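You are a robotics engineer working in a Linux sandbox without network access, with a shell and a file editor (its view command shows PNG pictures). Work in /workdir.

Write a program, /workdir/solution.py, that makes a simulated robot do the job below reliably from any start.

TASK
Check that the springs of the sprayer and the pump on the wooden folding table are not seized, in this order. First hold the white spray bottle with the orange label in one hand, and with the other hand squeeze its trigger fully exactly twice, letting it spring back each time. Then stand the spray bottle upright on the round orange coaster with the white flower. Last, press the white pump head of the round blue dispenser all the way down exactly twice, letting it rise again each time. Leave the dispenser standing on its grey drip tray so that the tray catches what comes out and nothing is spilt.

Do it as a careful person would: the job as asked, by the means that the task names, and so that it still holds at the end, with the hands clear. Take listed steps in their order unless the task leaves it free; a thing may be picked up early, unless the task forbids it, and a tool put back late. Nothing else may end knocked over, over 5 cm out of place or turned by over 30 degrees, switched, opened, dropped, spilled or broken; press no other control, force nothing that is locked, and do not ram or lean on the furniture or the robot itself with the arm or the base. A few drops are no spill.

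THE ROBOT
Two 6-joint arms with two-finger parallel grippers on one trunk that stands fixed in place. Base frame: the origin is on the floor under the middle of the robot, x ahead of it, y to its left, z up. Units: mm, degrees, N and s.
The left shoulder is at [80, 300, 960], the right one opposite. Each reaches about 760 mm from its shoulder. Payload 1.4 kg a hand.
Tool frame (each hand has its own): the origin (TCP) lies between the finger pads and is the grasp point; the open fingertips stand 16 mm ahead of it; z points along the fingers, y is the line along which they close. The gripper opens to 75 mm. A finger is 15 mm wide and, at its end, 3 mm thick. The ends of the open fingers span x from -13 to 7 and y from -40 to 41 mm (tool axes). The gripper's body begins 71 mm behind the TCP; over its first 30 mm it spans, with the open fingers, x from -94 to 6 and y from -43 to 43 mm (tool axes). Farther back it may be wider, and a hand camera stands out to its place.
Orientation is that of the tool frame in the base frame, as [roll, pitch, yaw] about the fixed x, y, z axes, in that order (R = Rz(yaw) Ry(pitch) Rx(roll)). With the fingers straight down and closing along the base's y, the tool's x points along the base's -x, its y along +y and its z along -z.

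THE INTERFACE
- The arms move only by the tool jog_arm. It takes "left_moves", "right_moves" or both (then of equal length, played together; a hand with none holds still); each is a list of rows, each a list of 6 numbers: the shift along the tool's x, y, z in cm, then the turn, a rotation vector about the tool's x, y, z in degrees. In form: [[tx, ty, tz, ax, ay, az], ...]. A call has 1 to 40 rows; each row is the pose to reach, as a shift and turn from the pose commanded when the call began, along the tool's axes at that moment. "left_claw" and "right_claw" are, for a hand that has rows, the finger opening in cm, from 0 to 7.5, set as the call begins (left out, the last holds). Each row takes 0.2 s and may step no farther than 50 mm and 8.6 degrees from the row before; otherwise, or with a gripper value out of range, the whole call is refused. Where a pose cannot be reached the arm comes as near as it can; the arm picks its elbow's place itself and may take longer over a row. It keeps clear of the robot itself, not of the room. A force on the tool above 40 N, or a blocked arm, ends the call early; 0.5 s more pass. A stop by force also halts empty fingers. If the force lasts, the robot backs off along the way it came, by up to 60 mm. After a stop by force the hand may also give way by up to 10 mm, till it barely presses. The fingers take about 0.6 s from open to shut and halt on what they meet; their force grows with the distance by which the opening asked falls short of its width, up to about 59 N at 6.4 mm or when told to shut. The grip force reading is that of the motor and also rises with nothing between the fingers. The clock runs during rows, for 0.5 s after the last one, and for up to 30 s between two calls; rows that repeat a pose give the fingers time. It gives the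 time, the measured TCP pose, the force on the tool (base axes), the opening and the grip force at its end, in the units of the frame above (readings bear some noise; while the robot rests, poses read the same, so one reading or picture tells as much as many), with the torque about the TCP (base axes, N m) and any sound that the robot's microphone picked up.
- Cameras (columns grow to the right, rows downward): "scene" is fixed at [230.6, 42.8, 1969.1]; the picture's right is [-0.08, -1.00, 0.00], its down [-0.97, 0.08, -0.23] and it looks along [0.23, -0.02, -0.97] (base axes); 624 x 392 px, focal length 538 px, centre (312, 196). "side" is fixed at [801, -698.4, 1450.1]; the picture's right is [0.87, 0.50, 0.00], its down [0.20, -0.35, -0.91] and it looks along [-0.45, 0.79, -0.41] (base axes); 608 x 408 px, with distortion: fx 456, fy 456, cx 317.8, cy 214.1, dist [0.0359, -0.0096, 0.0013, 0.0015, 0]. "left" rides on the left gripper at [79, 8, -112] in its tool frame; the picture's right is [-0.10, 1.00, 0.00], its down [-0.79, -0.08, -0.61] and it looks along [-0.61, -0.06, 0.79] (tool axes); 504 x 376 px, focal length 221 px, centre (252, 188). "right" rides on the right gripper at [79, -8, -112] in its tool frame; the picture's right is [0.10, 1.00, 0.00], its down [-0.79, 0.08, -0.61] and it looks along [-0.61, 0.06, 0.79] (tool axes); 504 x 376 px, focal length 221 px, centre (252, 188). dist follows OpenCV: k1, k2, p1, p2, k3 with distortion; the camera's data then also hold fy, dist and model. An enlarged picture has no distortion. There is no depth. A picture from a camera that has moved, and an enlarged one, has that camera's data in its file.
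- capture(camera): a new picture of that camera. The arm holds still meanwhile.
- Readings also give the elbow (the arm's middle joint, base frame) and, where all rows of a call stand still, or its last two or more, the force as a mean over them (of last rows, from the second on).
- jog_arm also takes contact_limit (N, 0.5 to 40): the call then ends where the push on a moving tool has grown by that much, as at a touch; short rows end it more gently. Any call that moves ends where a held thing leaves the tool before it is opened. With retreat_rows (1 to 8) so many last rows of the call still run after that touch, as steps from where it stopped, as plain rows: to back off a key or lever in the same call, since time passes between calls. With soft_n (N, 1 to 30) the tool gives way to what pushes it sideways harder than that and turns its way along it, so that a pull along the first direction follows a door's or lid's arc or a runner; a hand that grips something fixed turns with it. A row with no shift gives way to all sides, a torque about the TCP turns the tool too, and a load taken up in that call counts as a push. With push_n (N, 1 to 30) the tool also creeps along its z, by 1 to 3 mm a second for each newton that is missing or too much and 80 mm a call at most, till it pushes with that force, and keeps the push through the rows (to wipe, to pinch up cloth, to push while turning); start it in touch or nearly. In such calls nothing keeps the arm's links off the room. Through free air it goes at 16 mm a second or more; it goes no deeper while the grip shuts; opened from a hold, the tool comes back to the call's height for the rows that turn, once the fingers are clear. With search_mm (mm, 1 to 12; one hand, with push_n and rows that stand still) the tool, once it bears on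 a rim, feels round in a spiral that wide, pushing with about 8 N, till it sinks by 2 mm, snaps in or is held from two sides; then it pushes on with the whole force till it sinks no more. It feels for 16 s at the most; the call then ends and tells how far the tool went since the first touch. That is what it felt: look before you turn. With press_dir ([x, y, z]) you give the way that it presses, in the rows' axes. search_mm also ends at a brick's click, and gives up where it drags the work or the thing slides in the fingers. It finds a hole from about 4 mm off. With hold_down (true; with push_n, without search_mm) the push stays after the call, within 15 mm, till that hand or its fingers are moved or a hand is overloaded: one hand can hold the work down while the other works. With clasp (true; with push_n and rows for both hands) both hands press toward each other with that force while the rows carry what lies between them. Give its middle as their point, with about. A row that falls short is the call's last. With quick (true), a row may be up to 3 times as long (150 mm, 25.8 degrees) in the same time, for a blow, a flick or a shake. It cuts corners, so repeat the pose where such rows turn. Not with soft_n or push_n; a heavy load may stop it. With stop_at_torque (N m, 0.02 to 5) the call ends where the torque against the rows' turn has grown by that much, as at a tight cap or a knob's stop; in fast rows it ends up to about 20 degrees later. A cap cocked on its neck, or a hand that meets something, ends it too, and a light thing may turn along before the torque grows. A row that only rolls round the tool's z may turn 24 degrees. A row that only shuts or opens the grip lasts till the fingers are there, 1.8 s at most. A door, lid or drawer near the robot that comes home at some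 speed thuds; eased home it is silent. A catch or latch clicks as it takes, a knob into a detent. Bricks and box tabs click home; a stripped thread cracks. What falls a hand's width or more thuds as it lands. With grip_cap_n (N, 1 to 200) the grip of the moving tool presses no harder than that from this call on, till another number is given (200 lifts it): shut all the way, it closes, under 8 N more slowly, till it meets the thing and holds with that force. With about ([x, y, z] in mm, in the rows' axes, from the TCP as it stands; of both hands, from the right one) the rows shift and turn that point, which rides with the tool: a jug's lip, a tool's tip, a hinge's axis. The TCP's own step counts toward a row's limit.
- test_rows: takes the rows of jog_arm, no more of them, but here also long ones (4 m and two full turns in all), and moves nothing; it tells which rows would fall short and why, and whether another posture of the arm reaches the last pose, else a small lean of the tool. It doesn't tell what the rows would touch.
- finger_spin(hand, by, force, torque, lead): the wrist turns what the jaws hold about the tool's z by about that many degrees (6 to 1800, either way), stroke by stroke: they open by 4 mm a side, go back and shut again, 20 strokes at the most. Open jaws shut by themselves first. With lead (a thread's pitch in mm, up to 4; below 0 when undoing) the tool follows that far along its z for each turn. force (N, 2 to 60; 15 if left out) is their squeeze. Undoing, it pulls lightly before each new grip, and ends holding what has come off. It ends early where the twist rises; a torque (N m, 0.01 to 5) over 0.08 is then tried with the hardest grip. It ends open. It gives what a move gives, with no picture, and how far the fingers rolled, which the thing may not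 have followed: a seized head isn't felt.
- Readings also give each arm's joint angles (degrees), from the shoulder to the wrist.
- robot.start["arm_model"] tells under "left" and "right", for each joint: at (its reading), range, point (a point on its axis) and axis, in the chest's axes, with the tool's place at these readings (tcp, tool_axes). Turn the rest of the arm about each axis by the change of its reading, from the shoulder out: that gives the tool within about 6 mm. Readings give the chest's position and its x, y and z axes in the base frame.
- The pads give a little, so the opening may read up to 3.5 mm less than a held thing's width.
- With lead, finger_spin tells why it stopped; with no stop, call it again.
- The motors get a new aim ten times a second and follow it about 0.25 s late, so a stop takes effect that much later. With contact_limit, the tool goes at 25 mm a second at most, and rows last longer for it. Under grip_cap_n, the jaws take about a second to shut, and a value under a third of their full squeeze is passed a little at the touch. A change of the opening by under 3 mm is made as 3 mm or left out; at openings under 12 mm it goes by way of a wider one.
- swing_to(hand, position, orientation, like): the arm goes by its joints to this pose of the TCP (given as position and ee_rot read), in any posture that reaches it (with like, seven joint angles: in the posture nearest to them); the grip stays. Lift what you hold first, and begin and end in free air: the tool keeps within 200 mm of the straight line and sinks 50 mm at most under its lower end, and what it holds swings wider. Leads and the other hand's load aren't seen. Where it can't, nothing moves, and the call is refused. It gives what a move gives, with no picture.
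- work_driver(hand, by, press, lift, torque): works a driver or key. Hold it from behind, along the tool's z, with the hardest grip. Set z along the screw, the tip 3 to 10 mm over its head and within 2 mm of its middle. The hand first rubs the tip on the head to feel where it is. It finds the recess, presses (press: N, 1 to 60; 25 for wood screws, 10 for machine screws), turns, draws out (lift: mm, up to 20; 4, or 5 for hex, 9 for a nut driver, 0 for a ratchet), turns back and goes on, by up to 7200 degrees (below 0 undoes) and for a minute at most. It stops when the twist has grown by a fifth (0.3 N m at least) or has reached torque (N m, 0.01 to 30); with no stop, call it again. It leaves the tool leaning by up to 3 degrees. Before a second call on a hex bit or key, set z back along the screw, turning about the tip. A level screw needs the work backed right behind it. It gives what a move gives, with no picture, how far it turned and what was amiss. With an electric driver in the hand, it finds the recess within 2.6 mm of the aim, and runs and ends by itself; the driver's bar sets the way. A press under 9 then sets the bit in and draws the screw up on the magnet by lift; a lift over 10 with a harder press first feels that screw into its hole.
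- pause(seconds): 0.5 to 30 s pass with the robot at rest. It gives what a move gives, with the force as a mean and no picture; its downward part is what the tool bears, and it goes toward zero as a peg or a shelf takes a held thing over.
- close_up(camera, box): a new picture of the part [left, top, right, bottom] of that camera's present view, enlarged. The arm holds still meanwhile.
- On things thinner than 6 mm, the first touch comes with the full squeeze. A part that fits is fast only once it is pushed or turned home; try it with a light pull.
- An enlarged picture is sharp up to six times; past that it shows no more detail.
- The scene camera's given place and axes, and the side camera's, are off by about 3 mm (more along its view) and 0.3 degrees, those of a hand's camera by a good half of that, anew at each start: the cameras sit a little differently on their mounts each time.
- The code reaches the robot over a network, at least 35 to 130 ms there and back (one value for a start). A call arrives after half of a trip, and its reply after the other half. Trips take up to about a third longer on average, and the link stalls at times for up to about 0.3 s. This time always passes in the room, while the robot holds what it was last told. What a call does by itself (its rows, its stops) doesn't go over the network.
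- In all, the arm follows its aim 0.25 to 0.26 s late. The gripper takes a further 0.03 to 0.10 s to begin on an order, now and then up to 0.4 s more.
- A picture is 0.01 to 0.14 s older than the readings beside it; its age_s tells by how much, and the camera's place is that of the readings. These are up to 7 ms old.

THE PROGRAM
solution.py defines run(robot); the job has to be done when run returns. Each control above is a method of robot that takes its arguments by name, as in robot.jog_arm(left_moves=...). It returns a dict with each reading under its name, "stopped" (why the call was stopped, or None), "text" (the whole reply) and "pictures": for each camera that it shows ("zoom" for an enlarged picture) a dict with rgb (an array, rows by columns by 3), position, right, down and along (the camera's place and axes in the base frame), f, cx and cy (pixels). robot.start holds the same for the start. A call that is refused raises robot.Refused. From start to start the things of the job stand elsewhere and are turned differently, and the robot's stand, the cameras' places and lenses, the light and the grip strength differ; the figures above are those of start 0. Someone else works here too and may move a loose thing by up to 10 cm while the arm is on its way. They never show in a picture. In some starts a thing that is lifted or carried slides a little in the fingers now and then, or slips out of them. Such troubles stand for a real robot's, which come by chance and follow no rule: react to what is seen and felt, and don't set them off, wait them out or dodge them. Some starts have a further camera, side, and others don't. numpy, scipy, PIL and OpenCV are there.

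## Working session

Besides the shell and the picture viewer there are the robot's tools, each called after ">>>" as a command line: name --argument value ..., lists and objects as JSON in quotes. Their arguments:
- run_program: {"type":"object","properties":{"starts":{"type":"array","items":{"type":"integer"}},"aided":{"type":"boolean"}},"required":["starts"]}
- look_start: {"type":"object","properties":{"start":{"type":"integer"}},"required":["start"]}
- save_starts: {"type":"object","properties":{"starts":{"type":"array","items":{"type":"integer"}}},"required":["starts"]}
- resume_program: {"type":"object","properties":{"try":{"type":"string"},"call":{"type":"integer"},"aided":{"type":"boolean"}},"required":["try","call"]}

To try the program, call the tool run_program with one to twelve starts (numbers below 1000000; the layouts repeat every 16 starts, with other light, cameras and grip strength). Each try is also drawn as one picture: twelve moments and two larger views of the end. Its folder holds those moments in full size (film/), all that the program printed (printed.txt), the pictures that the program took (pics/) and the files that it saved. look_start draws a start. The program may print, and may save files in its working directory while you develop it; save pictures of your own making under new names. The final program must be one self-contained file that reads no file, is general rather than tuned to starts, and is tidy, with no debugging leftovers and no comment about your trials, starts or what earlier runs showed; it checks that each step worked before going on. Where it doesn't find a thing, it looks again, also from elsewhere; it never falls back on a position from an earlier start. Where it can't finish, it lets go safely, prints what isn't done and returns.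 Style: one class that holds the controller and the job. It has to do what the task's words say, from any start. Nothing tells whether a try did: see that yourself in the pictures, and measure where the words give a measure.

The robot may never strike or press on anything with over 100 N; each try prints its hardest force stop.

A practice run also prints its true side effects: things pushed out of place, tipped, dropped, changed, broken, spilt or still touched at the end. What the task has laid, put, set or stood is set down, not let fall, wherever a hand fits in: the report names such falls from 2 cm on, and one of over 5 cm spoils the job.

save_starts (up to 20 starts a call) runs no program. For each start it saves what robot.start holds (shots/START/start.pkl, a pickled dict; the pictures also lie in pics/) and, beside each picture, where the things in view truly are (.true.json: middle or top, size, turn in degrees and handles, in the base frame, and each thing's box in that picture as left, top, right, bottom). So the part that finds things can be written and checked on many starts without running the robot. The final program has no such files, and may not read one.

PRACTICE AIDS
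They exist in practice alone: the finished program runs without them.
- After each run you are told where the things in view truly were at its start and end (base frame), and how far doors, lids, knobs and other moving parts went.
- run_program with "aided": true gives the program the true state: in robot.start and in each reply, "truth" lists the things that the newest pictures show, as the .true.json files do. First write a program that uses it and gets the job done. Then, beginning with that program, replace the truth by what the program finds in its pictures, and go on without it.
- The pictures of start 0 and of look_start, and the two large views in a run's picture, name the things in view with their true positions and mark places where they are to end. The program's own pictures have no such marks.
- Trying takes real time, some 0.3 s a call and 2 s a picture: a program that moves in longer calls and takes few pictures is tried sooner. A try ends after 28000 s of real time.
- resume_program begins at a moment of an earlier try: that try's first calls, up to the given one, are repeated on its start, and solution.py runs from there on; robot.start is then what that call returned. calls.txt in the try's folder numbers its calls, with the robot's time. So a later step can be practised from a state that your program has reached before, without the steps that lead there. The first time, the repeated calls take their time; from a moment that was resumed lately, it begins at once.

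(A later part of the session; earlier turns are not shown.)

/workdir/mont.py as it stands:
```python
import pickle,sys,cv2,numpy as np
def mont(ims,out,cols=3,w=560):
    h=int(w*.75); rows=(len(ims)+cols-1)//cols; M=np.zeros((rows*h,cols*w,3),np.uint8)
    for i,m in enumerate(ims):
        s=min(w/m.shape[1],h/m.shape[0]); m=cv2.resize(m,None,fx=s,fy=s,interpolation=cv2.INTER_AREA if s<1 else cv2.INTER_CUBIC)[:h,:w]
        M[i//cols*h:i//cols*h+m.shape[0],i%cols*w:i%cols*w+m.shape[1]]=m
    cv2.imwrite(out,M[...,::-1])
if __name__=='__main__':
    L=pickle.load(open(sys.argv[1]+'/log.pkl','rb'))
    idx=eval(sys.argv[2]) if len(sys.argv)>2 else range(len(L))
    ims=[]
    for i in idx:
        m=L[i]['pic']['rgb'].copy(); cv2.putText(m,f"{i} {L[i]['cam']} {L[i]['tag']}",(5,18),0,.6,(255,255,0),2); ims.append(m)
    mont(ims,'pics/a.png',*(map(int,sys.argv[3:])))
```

```bash
cd /workdir && cat runs/030_start6005/dev.txt | cut -c1-220 | head -200
```

```text
        TRUE stain spray [537.0, 22.0, 1015.0, 6.0, 0]
        TRUE orange felt co [457.0, -80.0, 882.0, 177.0, 0]
        TRUE odds and ends  [559.0, 175.0, 895.0, 90.0, 0]
        TRUE detergent disp [559.0, 200.0, 980.0, 0.0, 0]
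  1   1.2 L  [387.2, 299.4, 998.1] h-1 t89.9 b-1.8 F [-3, -1, -3] w 74.9 0.0  
  2   3.8 L  [333.0, 339.4, 1110.1] h-0 t22.4 b0.1 F [2, 1, 4] w 74.9 0.1  
  3   5.0 R  [384.3, -300.2, 996.3] h117 t89.6 b-0.9 F [-2, 1, -2] w 74.9 0.0  
  4   7.5 R  [336.7, -339.2, 1112.7] h-0 t21.4 b0.1 F [1, 1, 4] w 74.9 0.1  
=== CLEAR
      fit#1 measure met 0.93 d [-1.4, 2.6, 0.0] [0.0, 0.0, 6.0] |x| 0.8
      fit#3 measure met 0.98 d [-0.9, -3.2, 0.0] [0.0, 0.0, 0.0] |x| 0.3
      fit#5 measure met 0.78 d [-2.1, -0.3, 0.0] [0.0, 0.0, -0.2] |x| 0.3
 11  10.9 R fingers<grasp [336.6, -339.3, 1112.8] h0 t21.4 b0.1 F [1, 2, 3] w 74.9 0.0  
 12  13.5 R travel<grasp [378.3, 9.0, 1005.9] h6 t22.9 b0.4 F [-1, -6, -1] w 74.9 0.0  
      fit#6 measure met 0.95 d [0.0, -0.1, 0.0] [0.0, 0.0, 0.0] |x| 0.0
      fit#7 sight met 0.58 d [10.3, -2.6, -3.2] [-1.8, 0.1, -0.2] |x| 1.4
      fit#7 sight met 0.88 d [8.0, -11.7, -2.8] [-4.3, 0.9, 1.8] |x| 2.7
      fit#7 sight met 0.89 d [-0.5, -0.1, -0.4] [0.0, 0.1, 0.1] |x| 0.3
      fit#7 sight met 0.89 d [-0.5, -0.1, -0.4] [0.0, 0.1, 0.1] |x| 0.3
 15  16.8 R grasp<work_bottle [448.4, 12.8, 950.4] h6 t22.7 b0.1 F [-4, -4, 0] w 74.9 0.1  
      fit#8 sight met 0.79 d [2.5, 1.1, 0.0] [-0.2, -0.2, -0.2] |x| 1.2
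      fit#8 sight met 0.78 d [2.5, 1.2, 0.0] [-0.1, -0.1, -0.1] |x| 1.1
 17  18.4 R creep<enter [457.7, 15.6, 946.3] h6 t22.8 b-0.3 F [-3, -3, 1] w 74.9 0.1  
 18  19.3 R creep<enter [466.4, 16.3, 941.9] h6 t23.5 b0.0 F [-4, -3, 1] w 74.9 0.1  
 19  20.5 R creep<enter [478.1, 19.1, 945.4] h6 t22.7 b-0.1 F [-4, -2, 0] w 74.9 0.0  
 20  21.4 R creep<enter [485.3, 16.8, 940.8] h6 t23.5 b0.3 F [-2, -2, 0] w 74.9 0.0  
 21  22.6 R creep<enter [499.6, 21.8, 944.7] h6 t22.4 b-0.1 F [-3, -4, 0] w 74.9 0.0  
 22  23.6 R creep<enter [506.0, 19.9, 939.2] h6 t23.4 b0.2 F [-3, -2, 1] w 74.9 0.0  
 23  24.7 R creep<enter [519.5, 23.8, 942.7] h6 t22.5 b0.1 F [-4, -4, 0] w 74.9 0.1  
 24  25.7 R creep<enter [525.9, 22.0, 936.2] h6 t23.4 b0.3 F [-4, -2, 0] w 74.9 0.0  
 25  26.9 R creep<enter [535.1, 25.3, 937.2] h6 t23.2 b0.5 F [-6, -5, -1] w 74.9 0.1  
 26  28.6 R fingers<grasp [535.3, 26.0, 937.1] h6 t23.1 b0.4 F [-4, -2, 1] w 56.4 54.1  
 27  30.0 R lift<grasp [539.7, 25.7, 971.4] h6 t22.0 b6.6 F [-1, 1, -9] w 57.4 0.1  
        TRUE stain spray [535.0, 23.0, 1022.0, 7.0, 5]
      fit#9 look_in_hand met 0.63 d [-16.7, -0.1, -9.5] [-0.8, 3.8, -1.0] |x| 4.1
      fit#9 look_in_hand met 0.88 d [-20.8, 0.2, -6.7] [-0.9, 5.3, -0.4] |x| 4.3
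!!! Trying again: the bottle has slid far down in the fingers.
=== CLEAR
 29  31.9 R set_down<park [533.9, 26.4, 964.5] h6 t17.7 b6.7 F [5, 5, 0] w 55.1 54.2  
        TRUE stain spray [527.0, 22.0, 1015.0, 6.0, 2]
 30  32.8 R set_down<park [534.8, 23.9, 963.9] h6 t17.5 b3.9 F [6, 8, 1] w 55.1 54.2  
 31  33.8 R set_down<park [533.1, 26.0, 963.0] h6 t17.7 b1.8 F [0, 0, 0] w 55.1 54.2  
 32  34.8 R set_down<park [532.6, 25.9, 962.5] h6 t17.9 b0.2 F [2, 2, -1] w 55.1 54.2  
 33  36.5 R fingers<set_down [532.7, 25.6, 962.4] h6 t17.9 b0.1 F [2, 2, -3] w 74.9 0.0  
        TRUE stain spray [526.0, 19.0, 1015.0, 5.0, 0]
 34  38.5 R withdraw<clear_hands [436.4, 12.1, 961.3] h6 t18.9 b0.7 F [3, 4, -2] w 74.9 0.1  
        TRUE stain spray [436.0, 7.0, 1015.0, 6.0, 1]
 35  41.1 R travel<withdraw [320.3, -340.3, 1070.4] h-0 t29.9 b6.4 F [-2, 2, -13] w 74.9 0.0  
        TRUE stain spray [321.0, -346.0, 1124.0, -3.0, 18]
        TRUE orange felt co [469.0, -124.0, 882.0, -168.0, 0]
        TRUE stain spray [314.0, -343.0, 1088.0, -4.0, 23]
      fit#10 measure met 0.20 d [8.3, -0.4, 0.0] [0.0, 0.0, -3.1] |x| 1.1
        TRUE stain spray [318.0, -344.0, 1088.0, -4.0, 20]
      fit#11 measure met 0.15 d [10.2, 27.5, 0.0] [0.0, 0.0, -10.5] |x| 3.9
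        TRUE stain spray [315.0, -344.0, 1088.0, -4.0, 22]
      fit#13 measure met 0.16 d [4.9, 0.7, 0.0] [0.0, 0.0, -7.9] |x| 1.2
      fit#14 measure met 0.15 d [0.5, -3.4, 0.0] [0.0, 0.0, 6.3] |x| 0.9
        TRUE stain spray [319.0, -344.0, 1088.0, -4.0, 20]
        TRUE stain spray [316.0, -344.0, 1088.0, -4.0, 22]
      fit#16 measure met 0.26 d [6.6, -20.2, 0.0] [0.0, 0.0, -15.2] |x| 3.3
 44  46.2 L travel<find [339.8, 437.8, 1090.6] h-26 t49.9 b0.1 F [-2, -5, -5] w 74.9 0.1  
        TRUE stain spray [319.0, -344.0, 1088.0, -4.0, 20]
 45  47.8 R travel<find [340.1, -439.2, 1088.2] h25 t49.9 b-0.3 F [-3, 5, -5] w 74.9 0.0  
        TRUE stain spray [265.0, -493.0, 133.0, 84.0, 27]
        TRUE stain spray [269.0, -510.0, 133.0, 100.0, 27]
      fit#17 measure met 0.19 d [8.2, -0.3, 0.0] [0.0, 0.0, -3.5] |x| 1.1
        TRUE stain spray [341.0, -565.0, 46.0, 86.0, 103]
      fit#18 measure met 0.15 d [11.5, 28.8, 0.0] [0.0, 0.0, -1.5] |x| 3.9
        TRUE stain spray [346.0, -570.0, 28.0, 87.0, 91]
      fit#20 measure met 0.23 d [10.1, 10.3, 0.0] [0.0, 0.0, 8.5] |x| 2.1
      fit#21 measure met 0.17 d [0.6, -3.4, 0.0] [0.0, 0.0, 6.4] |x| 0.9
      fit#23 measure met 0.32 d [3.1, -1.6, 0.0] [0.0, 0.0, -7.8] |x| 1.1
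      fit#24 measure met 0.18 d [-5.4, 30.1, 0.0] [0.0, 0.0, -3.0] |x| 3.8
 56  52.5 L travel<find [338.4, 338.7, 1121.9] h-0 t19.8 b0.2 F [0, 2, 3] w 74.9 0.0  
 57  54.3 R travel<find [339.9, -341.4, 1118.3] h-0 t19.9 b-0.3 F [1, -2, 4] w 74.9 0.2  
!!! Trying again: the bottle is not to be seen.
=== CLEAR
      fit#27 measure met 0.19 d [8.3, -0.6, 0.0] [0.0, 0.0, -3.0] |x| 1.1
      fit#28 measure met 0.14 d [10.4, 26.7, 0.0] [0.0, 0.0, -11.0] |x| 3.8
      fit#30 measure met 0.25 d [10.5, 10.0, 0.0] [0.0, 0.0, 8.5] |x| 2.1
      fit#31 measure met 0.15 d [0.8, -3.4, 0.0] [0.0, 0.0, 6.7] |x| 0.9
 64  58.2 L travel<find [340.9, 438.7, 1091.6] h-26 t49.4 b-0.7 F [-3, -4, -5] w 74.9 0.0  
 65  60.0 R travel<find [340.0, -436.6, 1090.2] h26 t49.2 b-1.0 F [-1, 3, -1] w 74.9 0.0  
      fit#33 measure met 0.19 d [8.3, -0.3, 0.0] [0.0, 0.0, -3.3] |x| 1.1
      fit#34 measure met 0.15 d [13.3, 24.9, 0.0] [0.0, 0.0, -0.3] |x| 3.5
      fit#36 measure met 0.22 d [10.1, 10.1, 0.0] [0.0, 0.0, 8.6] |x| 2.1
      fit#37 measure met 0.17 d [0.5, -3.4, 0.0] [0.0, 0.0, 6.4] |x| 0.9
      fit#39 measure met 0.32 d [0.1, 3.8, 0.0] [0.0, 0.0, -6.9] |x| 1.0
      fit#40 measure met 0.23 d [-4.5, 26.7, 0.0] [0.0, 0.0, -5.0] |x| 3.4
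      fit#42 measure met 0.51 d [3.8, -9.2, 0.0] [0.0, 0.0, 4.7] |x| 1.4
      fit#43 measure met 0.52 d [1.1, -10.8, 0.0] [0.0, 0.0, -8.4] |x| 1.7
 78  65.9 L travel<find [339.4, 340.0, 1121.5] h-0 t20.3 b0.5 F [1, 3, 4] w 74.9 0.1  
 79  67.7 R travel<find [339.4, -339.3, 1118.2] h-0 t20.2 b0.0 F [1, -2, 3] w 74.9 0.0  
!!! Trying again: the bottle is not to be seen.
=== CLEAR
      fit#45 measure met 0.19 d [8.1, -0.4, 0.0] [0.0, 0.0, -3.8] |x| 1.1
      fit#46 measure met 0.15 d [11.5, 25.1, 0.0] [0.0, 0.0, -10.3] |x| 3.7
      fit#48 measure met 0.17 d [0.9, 3.1, 0.0] [0.0, 0.0, 1.2] |x| 0.4
      fit#49 measure met 0.17 d [0.5, -3.4, 0.0] [0.0, 0.0, 6.4] |x| 0.9
 86  71.6 L travel<find [340.0, 440.9, 1091.8] h-25 t49.4 b-0.8 F [-2, -6, -6] w 74.9 0.1  
 87  73.4 R travel<find [340.3, -437.2, 1090.6] h25 t49.6 b-0.6 F [-2, 5, -6] w 74.9 0.1  
      fit#51 measure met 0.18 d [8.2, -0.3, 0.0] [0.0, 0.0, -3.5] |x| 1.1
      fit#52 measure met 0.14 d [16.6, 12.7, 0.0] [0.0, 0.0, -14.6] |x| 3.2
      fit#54 measure met 0.22 d [10.2, 10.2, 0.0] [0.0, 0.0, 8.6] |x| 2.1
      fit#55 measure met 0.17 d [0.6, -3.4, 0.0] [0.0, 0.0, 6.5] |x| 0.9
      fit#57 measure met 0.33 d [3.8, -0.4, 0.0] [0.0, 0.0, -6.9] |x| 1.0
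      fit#58 measure met 0.20 d [-6.8, 26.7, 0.0] [0.0, 0.0, -3.2] |x| 3.5
 98  78.2 L travel<find [339.4, 338.9, 1116.3] h-0 t20.8 b0.4 F [0, 2, 3] w 74.9 0.0  
 99  80.0 R travel<find [337.8, -338.9, 1117.4] h0 t20.2 b0.2 F [1, -3, 4] w 74.9 0.0  
!!! Trying again: the bottle is not to be seen.
=== CLEAR
      fit#61 measure met 0.19 d [8.3, -0.6, 0.0] [0.0, 0.0, -3.2] |x| 1.1
      fit#62 measure met 0.14 d [10.8, 26.4, 0.0] [0.0, 0.0, -10.5] |x| 3.8
      fit#64 measure met 0.14 d [0.6, 1.6, 0.0] [0.0, 0.0, 1.6] |x| 0.3
      fit#65 measure met 0.17 d [0.5, -3.4, 0.0] [0.0, 0.0, 6.4] |x| 0.9
106  83.8 L travel<find [341.1, 439.0, 1092.6] h-25 t49.3 b-0.9 F [-1, -5, -6] w 74.9 0.0  
107  85.6 R travel<find [340.2, -439.6, 1090.9] h26 t49.4 b-0.7 F [-2, 4, -5] w 74.9 0.0  
      fit#67 measure met 0.19 d [8.2, -0.3, 0.0] [0.0, 0.0, -3.4] |x| 1.1
      fit#68 measure met 0.14 d [20.1, 3.3, 0.0] [0.0, 0.0, -14.7] |x| 3.1
      fit#70 measure met 0.16 d [7.6, 3.0, 0.0] [0.0, 0.0, -1.6] |x| 1.0
      fit#71 measure met 0.23 d [10.1, 10.1, 0.0] [0.0, 0.0, 8.6] |x| 2.1
      fit#73 measure met 0.37 d [6.7, -1.0, 0.0] [0.0, 0.0, -4.3] |x| 1.0
      fit#74 measure met 0.21 d [-5.1, 35.0, 0.0] [0.0, 0.0, -0.1] |x| 4.4
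      fit#76 measure met 0.49 d [-2.6, -13.8, 0.0] [0.0, 0.0, 18.4] |x| 2.9
      fit#77 measure met 0.61 d [1.7, -6.3, 0.0] [0.0, 0.0, 3.0] |x| 0.9
119  91.1 L travel<find [338.5, 338.8, 1116.1] h-0 t20.5 b0.3 F [1, 2, 3] w 74.9 0.0  
120  93.0 R travel<find [338.8, -340.8, 1120.2] h0 t20.2 b0.3 F [1, -3, 3] w 74.9 0.1  
      fit#78 measure met 0.94 d [11.8, -44.3, 0.0] [0.0, 0.0, 0.0] |x| 3.8
      fit#79 measure met 0.81 d [0.0, -0.1, 0.0] [0.0, 0.0, -0.0] |x| 0.0
!!! Trying again: the bottle cannot be reached.
=== CLEAR
      fit#80 measure met 0.00 d [0.0, 0.0, 0.0] [0.0, 0.0, 0.0] |x| 0.0
      fit#81 measure met 0.00 d [-0.1, 0.6, 0.0] [0.0, 0.0, 0.0] |x| 0.1
      fit#83 measure met 0.17 d [4.5, 0.5, 0.0] [0.0, 0.0, -8.7] |x| 1.2
      fit#84 measure met 0.16 d [0.4, -3.4, 0.0] [0.0, 0.0, 6.3] |x| 0.9
129  97.2 L travel<find [341.5, 437.8, 1092.2] h-25 t49.4 b-0.8 F [-2, -5, -5] w 74.9 0.0  
130  99.0 R travel<find [339.9, -439.3, 1092.2] h25 t49.0 b-1.4 F [-4, 4, -7] w 74.9 0.0  
      fit#86 measure met 0.00 d [0.0, 0.0, 0.0] [0.0, 0.0, 0.0] |x| 0.0
      fit#87 measure met 0.00 d [0.3, -0.0, 0.0] [0.0, 0.0, -0.3] |x| 0.1
      fit#89 measure met 0.15 d [7.7, 2.9, 0.0] [0.0, 0.0, -1.6] |x| 1.1
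      fit#90 measure met 0.20 d [10.2, 10.1, 0.0] [0.0, 0.0, 8.9] |x| 2.1
      fit#92 measure met 0.58 d [4.5, -4.3, 0.0] [0.0, 0.0, 1.1] |x| 0.8
138 103.3 L travel<find [339.6, 339.3, 1117.9] h-0 t20.6 b0.4 F [0, 3, 5] w 74.9 0.1  
139 105.3 R travel<find [338.2, -340.1, 1117.9] h-0 t20.4 b0.4 F [0, 2, 3] w 74.9 0.0  
      fit#93 measure met 0.96 d [0.0, -0.1, 0.0] [0.0, 0.0, 0.0] |x| 0.0
      fit#94 measure met 0.79 d [-0.1, 0.0, 0.0] [0.0, 0.0, -0.0] |x| 0.0
!!! Trying again: the bottle cannot be reached.
=== CLEAR
      fit#95 measure met 0.00 d [0.0, 0.0, 0.0] [0.0, 0.0, 0.0] |x| 0.0
      fit#96 measure met 0.00 d [0.0, 0.0, 0.0] [0.0, 0.0, 0.0] |x| 0.0
      fit#98 measure met 0.16 d [7.8, 3.7, 0.0] [0.0, 0.0, -3.1] |x| 1.1
      fit#99 measure met 0.15 d [3.9, 0.3, 0.0] [0.0, 0.0, -7.8] |x| 1.1
148 109.5 L travel<find [342.2, 439.8, 1091.0] h-25 t49.3 b-1.1 F [-3, -5, -6] w 74.9 0.1  
149 111.6 R travel<find [340.7, -439.9, 1093.1] h25 t49.1 b-1.1 F [-3, 5, -6] w 74.9 0.0  
      fit#101 measure met 0.00 d [0.0, 0.0, 0.0] [0.0, 0.0, 0.0] |x| 0.0
      fit#102 measure met 0.00 d [0.0, 0.0, 0.0] [0.0, 0.0, 0.0] |x| 0.0
      fit#104 measure met 0.20 d [10.2, 10.2, 0.0] [0.0, 0.0, 8.7] |x| 2.1
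      fit#105 measure met 0.17 d [0.4, -3.4, 0.0] [0.0, 0.0, 6.2] |x| 0.9
      fit#107 measure met 0.56 d [1.9, -4.3, 0.0] [0.0, 0.0, -0.9] |x| 0.6
157 115.6 L travel<find [340.0, 339.0, 1115.2] h-0 t20.9 b0.4 F [1, 2, 3] w 74.9 0.1  
158 117.4 R travel<find [339.5, -339.6, 1115.1] h0 t20.5 b0.1 F [1, -3, 4] w 74.9 0.0  
      fit#108 measure met 0.97 d [0.0, -0.0, 0.0] [0.0, 0.0, 0.0] |x| 0.0
      fit#109 measure met 0.79 d [0.0, -0.0, 0.0] [0.0, 0.0, 0.0] |x| 0.0
!!! Trying again: the bottle cannot be reached.
=== CLEAR
      fit#110 measure met 0.00 d [0.0, 0.0, 0.0] [0.0, 0.0, 0.0] |x| 0.0
      fit#111 measure met 0.00 d [0.0, 0.0, 0.0] [0.0, 0.0, 0.0] |x| 0.0
      fit#113 measure met 0.22 d [10.3, 10.2, 0.0] [0.0, 0.0, 8.6] |x| 2.1
      fit#114 measure met 0.16 d [0.5, -3.4, 0.0] [0.0, 0.0, 6.4] |x| 0.9
167 121.7 L travel<find [342.2, 439.1, 1090.9] h-25 t49.4 b-1.0 F [-2, -4, -4] w 74.9 0.0  
168 123.5 R travel<find [340.9, -437.9, 1093.1] h26 t49.3 b-0.8 F [-3, 5, -5] w 74.9 0.0  
      fit#116 measure met 0.00 d [0.0, 0.0, 0.0] [0.0, 0.0, 0.0] |x| 0.0
      fit#117 measure met 0.00 d [0.0, 0.0, 0.0] [0.0, 0.0, 0.0] |x| 0.0
      fit#119 measure met 0.23 d [10.1, 10.3, 0.0] [0.0, 0.0, 8.6] |x| 2.1
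      fit#120 measure met 0.18 d [0.3, -3.4, 0.0] [0.0, 0.0, 6.2] |x| 0.9
      fit#122 measure met 0.57 d [2.4, -3.0, 0.0] [0.0, 0.0, 1.1] |x| 0.5
176 127.6 L travel<find [339.9, 340.8, 1116.6] h-0 t20.6 b0.2 F [0, 3, 4] w 74.9 0.1  
177 129.5 R travel<find [340.0, -340.1, 1121.9] h0 t20.1 b0.3 F [-1, -1, 1] w 74.9 0.2  
      fit#123 measure met 0.97 d [-0.0, 0.0, 0.0] [0.0, 0.0, 0.0] |x| 0.0
      fit#124 measure met 0.79 d [0.0, 0.0, 0.0] [0.0, 0.0, -0.0] |x| 0.0
!!! Trying again: the bottle cannot be reached.
=== CLEAR
      fit#125 measure met 0.00 d [0.0, 0.0, 0.0] [0.0, 0.0, 0.0] |x| 0.0
      fit#126 measure met 0.00 d [0.0, 0.0, 0.0] [0.0, 0.0, 0.0] |x| 0.0
      fit#128 measure met 0.17 d [4.3, 0.6, 0.0] [0.0, 0.0, -7.9] |x| 1.1
      fit#129 measure met 0.17 d [0.3, -3.4, 0.0] [0.0, 0.0, 6.4] |x| 0.9
186 133.8 L travel<find [340.0, 439.4, 1091.9] h-25 t49.2 b-1.0 F [-3, -6, -6] w 74.9 0.0  
187 135.6 R travel<find [341.4, -439.1, 1093.7] h25 t49.1 b-1.2 F [0, 2, -2] w 74.9 0.1  
      fit#131 measure met 0.00 d [0.0, 0.0, 0.0] [0.0, 0.0, 0.0] |x| 0.0
      fit#132 measure met 0.00 d [0.0, 0.0, 0.0] [0.0, 0.0, 0.0] |x| 0.0
      fit#134 measure met 0.24 d [10.1, 10.4, 0.0] [0.0, 0.0, 8.3] |x| 2.1
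      fit#135 measure met 0.16 d [0.6, -3.4, 0.0] [0.0, 0.0, 6.6] |x| 0.9
      fit#137 measure met 0.59 d [1.4, -3.4, 0.0] [0.0, 0.0, -0.8] |x| 0.5
195 139.8 L travel<find [337.3, 339.8, 1114.1] h0 t20.7 b0.4 F [1, 3, 4] w 74.9 0.2  
196 141.7 R travel<find [339.1, -340.2, 1120.1] h-0 t20.2 b0.3 F [1, -2, 4] w 74.9 0.0  
      fit#138 measure met 0.97 d [0.0, -0.0, 0.0] [0.0, 0.0, 0.0] |x| 0.0
      fit#139 measure met 0.79 d [0.0, -0.0, 0.0] [0.0, 0.0, 0.0] |x| 0.0
!!! Trying again: the bottle cannot be reached.
=== CLEAR
      fit#140 measure met 0.00 d [0.0, 0.0, 0.0] [0.0, 0.0, 0.0] |x| 0.0
```

```bash
cd /workdir && sed -n 175,455p src/b_job.py
```

```text
    def fingers(self, hand, opening, aside=np.zeros(3), **options):
        """Sets the opening while the hand goes along by a little; gives the width that the fingers reach."""
        joints = self.joints[hand]
        change = self.inverse(hand, shifted(self.forward(hand, joints)[0], aside), joints, -7)[0] - joints
        self.jog(hand, [self.command[hand] + change] * 5, opening, **options)
        return self.width(hand)

    def relax(self, hand):
        """In free air, sets the command anew to where the hand is, if its count may have gone astray."""
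        if self.load is None and (hand in self.astray or abs(self.command[hand] - self.joints[hand]).max() > 2.5):
            self.astray.discard(hand)
            position, orientation, like = (self.state[hand + key] for key in ("_position", "_ee_rot", "_joint angles"))
            self.state = self.robot.swing_to(hand=hand, position=position, orientation=orientation, like=like)
            self.command[hand], self.trail[hand] = self.joints[hand], np.zeros(6)
            self.joints = {side: self.read_joints(side) for side in HOME}

    # ------------------------------------------------------------ planning

    def hindrances(self, names):
        """Points on the things that a hand has to keep clear of."""
        points = [np.zeros((1, 3))]
        if "dispenser" in names:
            wall = lathe(*[(z, 62) for z in range(30, 140, 25)], (165, 25), (PUMP_TOP, 20))
            spout = [(x, 0, PUMP_TOP) for x in range(0, 120, 10)]
            tray = [(x, y, 30) for x in range(-65, 116, 20) for y in (-60, -30, 0, 30, 60)]
            points.append(placed(self.things["dispenser"], np.vstack([wall, spout, tray])))
        if "bottle" in names:
            points += [placed(self.things["bottle"], part) for _, part in BOTTLE["parts"]]
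        return np.vstack(points)

    def room(self, hand, poses, names=("dispenser",), margin=6.0):
        """The least room that the hand has on straight ways through these poses; none if out of reach."""
        points, joints, least = self.hindrances(names), EASY_JOINTS, np.inf
        steps = [poses[0]]
        for a, b in zip(poses, poses[1:]):
            distance, angle = gap(a, b)
            count = int(max(distance, 4 * angle) / 40) + 1
            steps += [between(a, b, (i + 1) / count) for i in range(count)]
        for pose in steps:
            local = placed(invert(pose), points)[:, None]
            least = min(least, np.linalg.norm(local - local.clip(HAND[:, 0], HAND[:, 1]), axis=-1).min())
            joints, miss = self.inverse(hand, pose, joints, margin, self.error[hand])
            if miss > 1 or least == 0:
                return 0.0
        return least

    def travel(self, hand, pose):
        """Takes an empty hand to a pose by a way that is clear."""
        start = self.pose(hand)
        high = [shifted(end, max(0, TABLE + 330 - end[0][2]) * UP) for end in (start, pose)]
        routes = [[], [HOME[hand]], high[:1], high[1:], high, [high[0], HOME[hand], high[1]]]
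        rooms = [min(30, self.room(hand, [start, *stops, pose], self.things, -3)) for stops in routes]
        if max(rooms) == 0:
            raise RuntimeError(f"there is no clear way for the {hand} hand")
        for stop in (*routes[np.argmax(rooms)], pose):
            self.move(hand, stop, speed=40, force=0)
            self.relax(hand)

    @staticmethod
    def lane(pose, heading, tilt, *stations):
        """Hand poses at (distance back along the heading, height) from a thing's foot."""
        return [(pose[0] - back * level(heading) + height * UP, pointing(heading, tilt))
                for back, height in stations]

    def can_lift(self, lane, margin, room):
        """Whether the right hand gets along a lane and up from its end."""
        return (self.room("right", lane, margin=margin) > room
                and self.room("right", [shifted(lane[-1], 25 * UP)], margin=margin) > room / 3)

    def body_lane(self, pose, margin, room):
        """The way of the right hand to the bottle's body, from one of its narrow sides."""
        for tilt, height, back in ((23, 57, 4), (27, 50, 10), (19, 67, 2)):
            for side in (0, 180):
                heading = heading_of(pose[1][:, 0]) + side
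                lane = self.lane(pose, heading, tilt, (165, height + 65), (95, height + 10), (back, height))
                if abs(wrap(heading)) < 100 and self.can_lift(lane, margin, room):
                    return lane
        return None

    def neck_lane(self, pose, heading):
        """The way of the right hand to the bottle's neck, with one finger behind the trigger."""
        return self.lane(pose, heading, 10, (130, 205), (66, 192), (5, 192))

    def knuckle(self):
        """How high the right hand's palm stands at the held bottle."""
        return placed(invert(self.load), (-94, 0, -101))[2]

    def trigger_lane(self, pose, heading):
        """The way of the left hand to where it can pinch the trigger against the collar.

        It passes over the right hand, at a slant that keeps the rear finger off the head's tail."""
        side = np.sign(pose[1][:, 1] @ level(heading))
        slant = pose[0], pose[1] @ turn(-17 * side * UP)
        height = np.clip(self.knuckle() + 14, 198, 204)
        return [chain(slant, (np.array([-14.5, -side * back, height + rise]), pointing(90 * side, 6)))
                for back, rise in ((135, 15), (85, 0), (48, 0), (9, 0))]

    def strength(self, joints):
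        """How hard the left hand can press down in a posture before its arm counts as blocked."""
        force, tool = 20.0, self.forward("left", joints)[0]
        for _ in range(3):
            force *= MOST_LAG / gap(tool, self.forward("left", joints - force * self.give("left", joints))[0])[0]
        return force

    def pump_lane(self, pose):
        """The way of the left fingertips to the pump head, in a posture that can press hard."""
        spout, choices = heading_of(pose[1][:, 0]), []
        spot = shifted(pose, -3 * level(spout))
        stations = (60, PUMP_TOP + 15), (0, PUMP_TOP + 15), (0, PUMP_TOP - 25)
        for heading in range(-70, 30, 5):
            for tilt in range(6, 31, 4) if abs(wrap(heading - spout)) < 115 else ():
                tips = self.lane(spot, heading, 25, (135, PUMP_TOP + 10)) + self.lane(spot, heading, tilt, *stations)
                hands = [shifted(tip, -tip[1] @ FINGERTIP) for tip in tips]
                if self.room("left", hands, ("bottle",), 9) > 25:
                    force = self.strength(self.inverse("left", hands[-1], EASY_JOINTS)[0])
                    choices.append((min(force, 26) - 0.02 * abs(heading + 20) - 0.02 * abs(tilt - 18), hands[:3]))
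        if not choices:
            raise RuntimeError("the pump cannot be reached")
        return max(choices, key=lambda choice: choice[0])[1]

    def foot_lane(self, pose):
        """The way of the left fingers, turned flat, to the dispenser's foot below the spout; or None."""
        for tilt in (32, 28, 24):
            axes = pointing(heading_of(pose[1][:, 0]) + 90, tilt) @ turn([0, 0, 90])
            rise = np.tan(np.radians(tilt))
            tips = (20, -150, 120), (76, -62, 48 + 62 * rise), (73, 16, 45 - 16 * rise)
            lane = [(placed(pose, tip) - axes @ FINGERTIP, axes) for tip in tips]
            if self.room("left", lane, ("bottle",), 5) > 10:
                return lane
        return None

    def places(self):
        """Free places on the table for the bottle, the nearest first."""
        bottle, coaster, dispenser = (self.things[name][0] for name in THINGS)
        places = np.array([(bottle[0] - back, bottle[1] + left, TABLE)
                           for back in range(0, 161, 20) for left in range(-160, 161, 20)])
        places = places[(places[:, 0] >= min(bottle[0], coaster[0] + 20, dispenser[0] - 85))
                        & ((places[:, 0] <= dispenser[0]) | (places[:, 1] >= bottle[1]))]
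        apart = np.linalg.norm((places[:, None] - self.hindrances(("dispenser",)))[..., :2], axis=-1).min(1)
        crowding = np.maximum(0, 80 - apart) + np.maximum(0, 105 - np.linalg.norm(places - coaster, axis=1))
        order = np.argsort(np.linalg.norm(places - bottle, axis=1) + 20 * crowding)
        return places[order[apart[order] > 65]]

    # ------------------------------------------------------------ seeing

    def picture(self, camera, points=None):
        """A new picture; with points, enlarged to show them."""
        if points is None:
            return developed(self.robot.capture(camera=camera)["pictures"][camera])
        pixels = project(self.cameras[camera], points)[0]
        size = np.array(self.cameras[camera]["rgb"].shape[1::-1])
        half = size * np.clip(((np.ptp(pixels, axis=0) / 2 + 25) / size).max(), 0.15, 0.5)
        middle = np.clip((pixels.min(0) + pixels.max(0)) / 2, half, size - half)
        box = np.rint(np.r_[middle - half, middle + half]).astype(int).tolist()
        return developed(self.robot.close_up(camera=camera, box=box)["pictures"]["zoom"])

    def grippers(self):
        return [(gripper_model(self.width(hand)), self.pose(hand)) for hand in HOME]

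    def corrected(self, hand, picture, covers=()):
        """A hand camera's picture with the place where that camera truly is."""
        change = chain(self.pose(hand), invert(self.reading(hand)))
        axes = {key: change[1] @ picture[key] for key in ("right", "down", "along")}
        return dict(picture, position=placed(change, picture["position"]),
                    covers=[*self.grippers(), *covers], **axes)

    def look(self, camera, points=None):
        """A picture from any camera; a fixed one enlarges the points."""
        if camera in HOME:
            return self.corrected(camera, self.picture(camera))
        return dict(self.picture(camera, points), covers=self.grippers())

    def measure(self, name, guess, camera):
        """A thing's pose from a close look, or None if it isn't near the guess."""
        points = placed(guess, np.vstack([part for _, part in THINGS[name]["parts"]]))
        picture = self.look(camera, points)
        if name == "coaster" and "bottle" in self.things:
            picture["covers"].append((BOTTLE, self.things["bottle"]))
        ways = freedom((0, 0, 0), (12, 12, 0)) if name == "coaster" else freedom((0, 0, 8), (8, 8, 0))
        pose, met, _ = fit(picture, THINGS[name], guess, ways, True)
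        return pose if met > 0.55 else None

    def locate(self, name, cameras=("scene", "side")):
        """Looks for a thing where it was last, then all over the table; None if it isn't seen."""
        grid = np.stack(np.meshgrid(np.arange(340, 900, 7.0), np.arange(-650, 500, 7.0), TABLE), -1).reshape(-1, 3)
        turns = [turn(angle * UP) for angle in range(0, 360, 360 if name == "coaster" else 15)]
        for everywhere in (False, True) if name in self.things else (True,):
            for camera in (camera for camera in cameras if camera in self.cameras):
                guesses = search(self.look(camera), THINGS[name], grid, turns) if everywhere else [self.things[name]]
                for guess in guesses[:2]:
                    pose = self.measure(name, guess, camera)
                    if pose is not None:
                        return pose
        return None

    def find(self, name):
        """Finds a thing while the hands are at home, if need be with the arms aside and with their cameras."""
        pose = self.locate(name)
        if pose is None:
            for hand in HOME:
                self.travel(hand, LOOKOUT[hand])
            pose = self.locate(name) or self.locate(name, HOME)
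            for hand in HOME:
                self.travel(hand, HOME[hand])
        if pose is None:
            raise RuntimeError(f"the {name} is not to be seen")
        self.things[name] = pose

    def confirm(self, name):
        """Makes sure that a thing has not gone elsewhere."""
        pose = self.locate(name)
        if pose is not None and max(np.divide(gap(self.things[name], pose), (14, 6))) > 1:
            self.things[name] = pose
            raise RuntimeError(f"the {name} has been moved")

    def sight(self, hand, shape, pose, wide=False, picture=None, covers=()):
        """Learns where the hand truly is from how its camera sees a thing at a known pose."""
        picture, before = picture or self.picture(hand), self.error[hand]
        for scale in (1.0, 0.3) if wide else (0.3,):
            sigma = scale * np.r_[np.full(6, 2.0), np.full(3, 7.0)]
            tool, slopes = self.forward(hand, self.joints[hand] + self.error[hand][:6])
            slopes[3:] += np.radians(np.cross(slopes[:3].T, pose[0] - tool[0])).T
            ways = -np.c_[slopes, np.eye(6)[:, 3:]] * sigma
            fits = [fit(self.corrected(hand, picture, covers), shape, pose, ways, far) for far in (False, True)]
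            _, met, gone = max(fits, key=lambda found: found[1])
            self.error[hand] = self.error[hand] + sigma * gone
        if met < 0.5:
            self.error[hand] = before
            raise RuntimeError(f"the {hand} hand does not see what it is going to")
        return self.corrected(hand, picture)

    def enter(self, hand, shape, pose, lane):
        """Goes from the middle of a lane to its end, and tries again if the hand misses that."""
        for _ in range(3):
            self.creep(hand, lane[1], lane[2])
            if gap(self.pose(hand), lane[2])[0] < 5:
                return
            self.creep(hand, lane[2], lane[1])
            self.sight(hand, shape, pose)
        raise RuntimeError(f"the {hand} hand does not get to its place")

    def withdraw(self, hand):
        """Backs an empty hand straight away from what it is at, and takes it home."""
        start = self.pose(hand)
        if self.room(hand, [start], self.things, -7) < 25:
            self.move(hand, shifted(start, 4 * UP - 95 * level(self.heading(hand))), speed=15, force=0)
        self.travel(hand, HOME[hand])

    # ------------------------------------------------------------ the bottle

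    def held(self):
        return chain(self.pose("right"), self.load)

    def upright(self, place, heading):
        """The held bottle's pose, upright at a place, when the hand has this heading."""
        return place, turn((heading - self.heading("right") + heading_of(self.held()[1][:, 0])) * UP)

    def carry(self, pose, within=None, speed=20.0, force=None):
        self.move("right", chain(pose, invert(self.load)), within, speed, force)

    def look_in_hand(self):
        """Sees how the bottle now sits in the right hand, where it may have slid down."""
        picture, fits = self.picture("right"), []
        for slide in (0, 20, 40, 60):
            guess = shifted(self.held(), -slide * UP)
            ways = freedom((1, 4, 1), (5, 1, 5), guess, self.pose("right"))
            fits.append(fit(self.corrected("right", picture), BOTTLE, guess, ways, True))
            if fits[-1][1] > 0.72:
                break
        pose, met, _ = max(fits, key=lambda found: found[1])
        if met < 0.5 or self.width("right") < 20:
            raise RuntimeError("the bottle is not in the right hand as it was")
        self.things["bottle"], self.load = pose, chain(invert(self.pose("right")), pose)
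        if invert(self.load)[0][2] > 78:
            raise RuntimeError("the bottle has slid far down in the fingers")
        return picture

    def lift(self):
        """Brings the bottle upright to the height at which it travels."""
        pose = self.upright(np.r_[self.held()[0][:2], TABLE + CARRY], self.heading("right"))
```

```bash
cd /workdir && ls runs/030_start6005 runs/030_start6005/film runs/030_start6005/pics | head -80; cat show.py; sed -n 20,50p runs/030_start6005/calls.txt | cut -c1-250
```

```text
runs/030_start6005:
calls.txt
dev.txt
film
film.png
log.pkl
moves.pkl
pics
printed.txt
solution.py

runs/030_start6005/film:
00_0s.png
01_9s.png
02_30s.png
03_48s.png
04_60s.png
05_74s.png
06_86s.png
07_99s.png
08_112s.png
09_131s.png
10_155s.png
11_180s.png

runs/030_start6005/pics:
000_left.json
000_left.png
000_right.json
000_right.png
000_scene.json
000_scene.png
000_side.json
000_side.png
006_scene.json
006_scene.png
007_zoom.json
007_zoom.png
008_scene.json
008_scene.png
009_zoom.json
009_zoom.png
010_scene.json
010_scene.png
011_zoom.json
011_zoom.png
014_zoom.json
014_zoom.png
015_right.json
015_right.png
018_right.json
018_right.png
033_right.json
033_right.png
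044_zoom.json
044_zoom.png
045_zoom.json
045_zoom.png
046_scene.json
046_scene.png
047_zoom.json
047_zoom.png
048_zoom.json
048_zoom.png
049_side.json
049_side.png
050_zoom.json
050_zoom.png
053_zoom.json
053_zoom.png
055_zoom.json
055_zoom.png
056_scene.json
056_scene.png
057_zoom.json
057_zoom.png
058_zoom.json
058_zoom.png
059_side.json
059_side.png
import pickle,sys,cv2,numpy as np,glob
from mont import mont
def img(e,i,fit=True):
    m=cv2.resize(e['pic']['rgb'],None,fx=2,fy=2,interpolation=cv2.INTER_CUBIC)
    if e['fits'] and fit:
        f=e['fits'][-1]
        for u,c in zip((f['px'].clip(-999,9999)+.5)*2-.5,f['col']): cv2.circle(m,tuple(int(a*16) for a in u),24,[(255,0,255),(0,255,0),(255,255,0),(0,0,255)][c],-1,cv2.LINE_AA,4)
    if e['cam'] in('left','right'): m=m[::-1,::-1].copy()
    cv2.putText(m,f"{i} {e['cam']} {e['tag'][:28]} "+('%.2f'%e['fits'][-1]['met'] if e['fits'] else ''),(5,34),0,1.2,(255,255,0),3); return m
if __name__=='__main__':
    L=pickle.load(open(sorted(glob.glob('runs/'+sys.argv[1]))[-1]+'/log.pkl','rb'))
    idx=eval(sys.argv[2]) if len(sys.argv)>2 else range(len(L))
    mont([img(L[i],i) for i in idx],'pics/a.png',*(map(int,sys.argv[3:])))
20 21.4 s jog_arm
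21 22.6 s jog_arm
22 23.6 s jog_arm
23 24.7 s jog_arm
24 25.7 s jog_arm
25 26.9 s jog_arm
26 28.6 s jog_arm
27 30.0 s jog_arm
28 30.0 s capture
29 31.9 s jog_arm
30 32.8 s jog_arm
31 33.8 s jog_arm
32 34.8 s jog_arm
33 36.5 s jog_arm
34 38.5 s jog_arm
35 41.1 s jog_arm
36 41.9 s swing_to
37 42.0 s close_up
38 42.4 s close_up
39 42.8 s capture
40 43.2 s close_up
41 43.5 s close_up
42 43.9 s capture
43 44.0 s close_up
44 46.2 s jog_arm
45 47.8 s jog_arm
46 47.9 s close_up
47 48.2 s close_up
48 48.6 s capture
49 49.0 s close_up
50 49.4 s close_up
```

```bash
cd /workdir && python -c "
from mont import mont
import cv2
fs=['runs/030_start6005/film/02_30s.png','runs/030_start6005/pics/018_right.png','runs/030_start6005/pics/033_right.png','runs/030_start6005/pics/044_zoom.png']
mont([cv2.imread(f)[...,::-1] for f in fs],'pics/a.png',2,750)
"; cat runs/030_start6005/printed.txt | tail -20
```

```text
Trying again: the bottle has slid far down in the fingers.
Trying again: the bottle is not to be seen.
Trying again: the bottle is not to be seen.
Trying again: the bottle is not to be seen.
Trying again: the bottle cannot be reached.
Trying again: the bottle cannot be reached.
Trying again: the bottle cannot be reached.
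Trying again: the bottle cannot be reached.
Trying again: the bottle cannot be reached.
Trying again: the bottle cannot be reached.
Trying again: the bottle cannot be reached.
Trying again: the bottle cannot be reached.
Not done: squeezing the trigger twice, standing the bottle on the coaster, pressing the pump twice
```

View /workdir/pics/a.png

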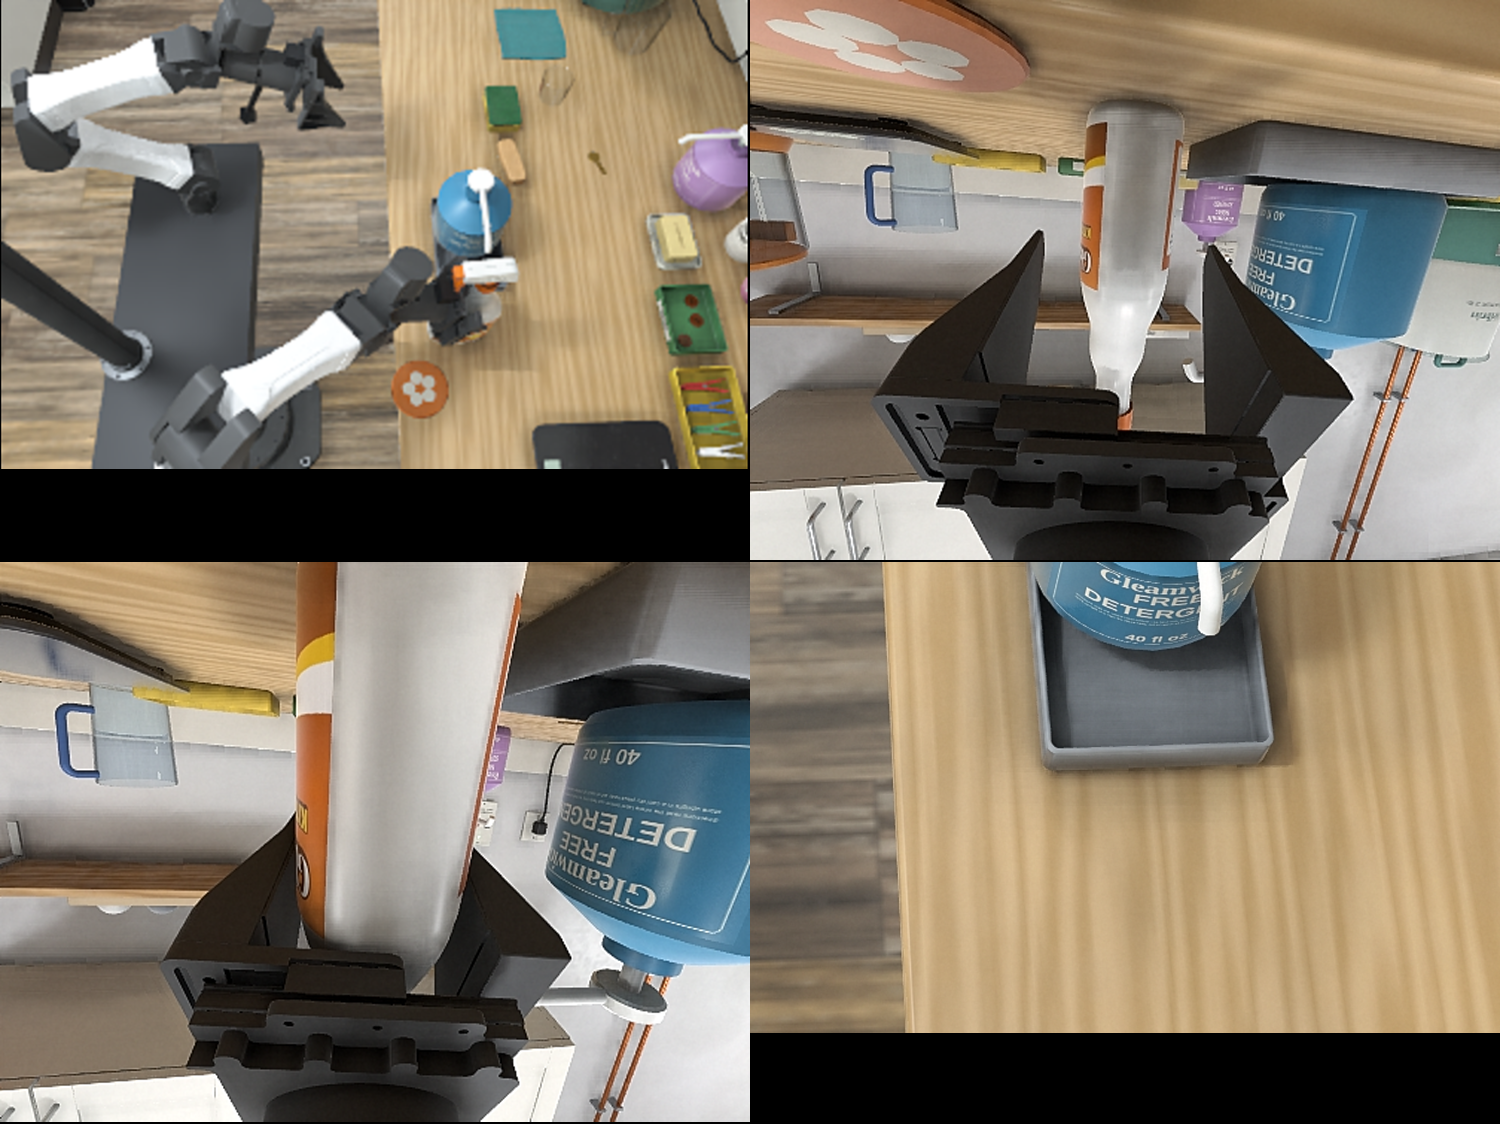

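```bash
cd /workdir && python -c "
from mont import mont
import cv2
d='runs/030_start6005/pics/'
a=cv2.imread(d+'046_scene.png')[...,::-1]; b=cv2.imread(d+'049_side.png')[...,::-1]
mont([a,b,cv2.imread(d+'047_zoom.png')[...,::-1],cv2.imread(d+'050_zoom.png')[...,::-1]],'pics/a.png',2,800)
"; sed -n 1,140p src/a_vision.py
```

```text
"""Works the trigger of the spray bottle twice, stands the bottle on the coaster
and presses the pump of the dispenser twice.

Things are found by fitting the outlines of solid models to the pictures. The fixed
cameras tell where they stand; the hand cameras correct the arms on the way there.
A pose is a pair (position in mm, rotation matrix); angles are in degrees.
"""
import cv2
import numpy as np
from scipy.spatial import ConvexHull
from scipy.spatial.transform import Rotation

TABLE = 880.0
UP = np.array([0.0, 0.0, 1.0])
WHITE, ORANGE, BLUE, EDGE = range(4)


# ---------------------------------------------------------------- geometry

def unit(v):
    return v / (np.linalg.norm(v, axis=-1, keepdims=True) + 1e-9)


def ramp(value, low, high):
    return np.clip((value - low) / (high - low), 0, 1)


def wrap(angle):
    return (angle + 180) % 360 - 180


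def turn(vector):
    return Rotation.from_rotvec(vector, degrees=True).as_matrix()


def turn_of(matrix):
    return Rotation.from_matrix(matrix).as_rotvec(degrees=True)


def heading_of(direction):
    return np.degrees(np.arctan2(direction[1], direction[0]))


def level(heading):
    return turn(heading * UP)[:, 0]


def pointing(heading, tilt):
    """Tool axes with the fingers along the heading, tilted down, closing level."""
    return turn(heading * UP) @ turn([0, 90 + tilt, 0])


def chain(a, b):
    return a[0] + a[1] @ b[0], a[1] @ b[1]


def invert(pose):
    return -pose[1].T @ pose[0], pose[1].T


def shifted(pose, by):
    return pose[0] + by, pose[1]


def placed(pose, points):
    return np.asarray(points) @ np.swapaxes(pose[1], -1, -2) + pose[0]


def between(a, b, part):
    return a[0] + part * (b[0] - a[0]), turn(part * turn_of(b[1] @ a[1].T)) @ a[1]


def gap(a, b):
    """Distance and angle between two poses."""
    return np.linalg.norm(a[0] - b[0]), np.linalg.norm(turn_of(a[1].T @ b[1]))


# ---------------------------------------------------------------- models of the things

def lathe(*rings):
    """Points of rings (height, radius) or (height, half length, half width, squareness)."""
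    a = np.linspace(0, 2 * np.pi, 32, endpoint=False)
    points = []
    for z, rx, *oval in rings:
        ry, e = oval or (rx, 2)
        k = (abs(np.cos(a)) ** e + abs(np.sin(a)) ** e) ** (-1 / e)
        points.append(np.c_[rx * k * np.cos(a), ry * k * np.sin(a), np.full(len(a), z)])
    return np.vstack(points)


def slab(half, bevel, *corners):
    """Points of a bevelled plate with these (x, z) corners."""
    corners = np.array(corners, float)
    sides = unit(np.roll(corners, -1, 0) - corners)
    inner = corners + bevel * unit(sides - np.roll(sides, 1, 0))
    return np.array([(x, side * y, z) for ring, y in ((corners, half - bevel), (inner, half))
                     for x, z in ring for side in (-1, 1)])


def tube(radius, a, b):
    """Points of a tube between two (x, z) places."""
    ring = lathe((0, radius)) @ turn([0, 90 - heading_of(np.subtract(b, a)), 0]).T
    return np.vstack([ring + (x, 0, z) for x, z in (a, b)])


def label(side, half, low, high):
    """Points on the border of one of the bottle's labels, and the way out of it at each."""
    def wall(x):
        return side * 29 * (1 - abs(x / 53) ** 2.71) ** (1 / 2.71)
    border = [((x, wall(x), z), (0, 0, way)) for x in np.linspace(4 - half, half - 4, 14)
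              for z, way in ((low, -1), (high, 1))]
    border += [((x, wall(x), z), (0.01 * x, wall(1.01 * x) - wall(x), 0))
               for x in (-half, half) for z in np.linspace(low + 4, high - 4, 14)]
    points, ways = np.array(border).transpose(1, 0, 2)
    return points, unit(ways)


def model(parts, marks=(), labels=()):
    """Convex parts (colour, points), telling spots (colour, point) and labels."""
    faces = [np.unique(ConvexHull(points).equations.round(5), axis=0) for _, points in parts]
    return dict(parts=parts, faces=faces, marks=marks, labels=labels)


def bottle_model():
    """The spray bottle and its trigger alone: foot at the origin, nozzle along -x."""
    rings = [(0, 48.7, 27.7, 2.71), (5, 53, 29, 2.71), (100, 53, 29, 2.71), (110, 49.5, 27, 2.71),
             (120, 44.7, 24.3, 2.5), (140, 34.3, 21, 2.3), (160, 23.6, 20.5, 2.1),
             (172, 17.1, 16.9, 2), (181, 13.8), (206.4, 13.8)]
    trigger = [(ORANGE, slab(6.8, 1, (-39.6, 247), (-31, 244), (-39.7, 217.8), (-47.1, 218.8))),
               (ORANGE, slab(6.8, 1, (-47.1, 219.8), (-39.7, 219.8), (-38.6, 199.1), (-43.9, 199.1)))]
    parts = [(EDGE, lathe(*rings[:3])), (WHITE, lathe(*rings[2:6])), (WHITE, lathe(*rings[5:8])),
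             (WHITE, lathe(*rings[7:9])), (WHITE, lathe(*rings[8:])),
             (ORANGE, lathe((206.4, 16.5), (223.8, 16.5), (225.8, 14.5))),
             (ORANGE, lathe((225.8, 11), (238, 11))),
             (WHITE, slab(12.1, 2.5, (-44.2, 246.8), (-44.2, 266), (-42.2, 268), (24, 264.3),
                          (29.3, 262), (34, 252), (17, 235), (-11, 236.7))),
             (WHITE, slab(12.1, 2.5, (33, 255), (39.9, 231), (38.4, 225.3), (34.4, 224.3), (15, 236))),
             (ORANGE, slab(7.8, 1, (-57.8, 250.1), (-57.8, 265.2), (-44.2, 265.2), (-44.2, 250.1)))]
    marks = [(WHITE, (0, 0, 130)), (WHITE, (0, 0, 262)), (ORANGE, (-48, 0, 255))]
    labels = [label(-1, 49.1, 8.3, 97.1), label(1, 45.3, 14.9, 84.5)]
```

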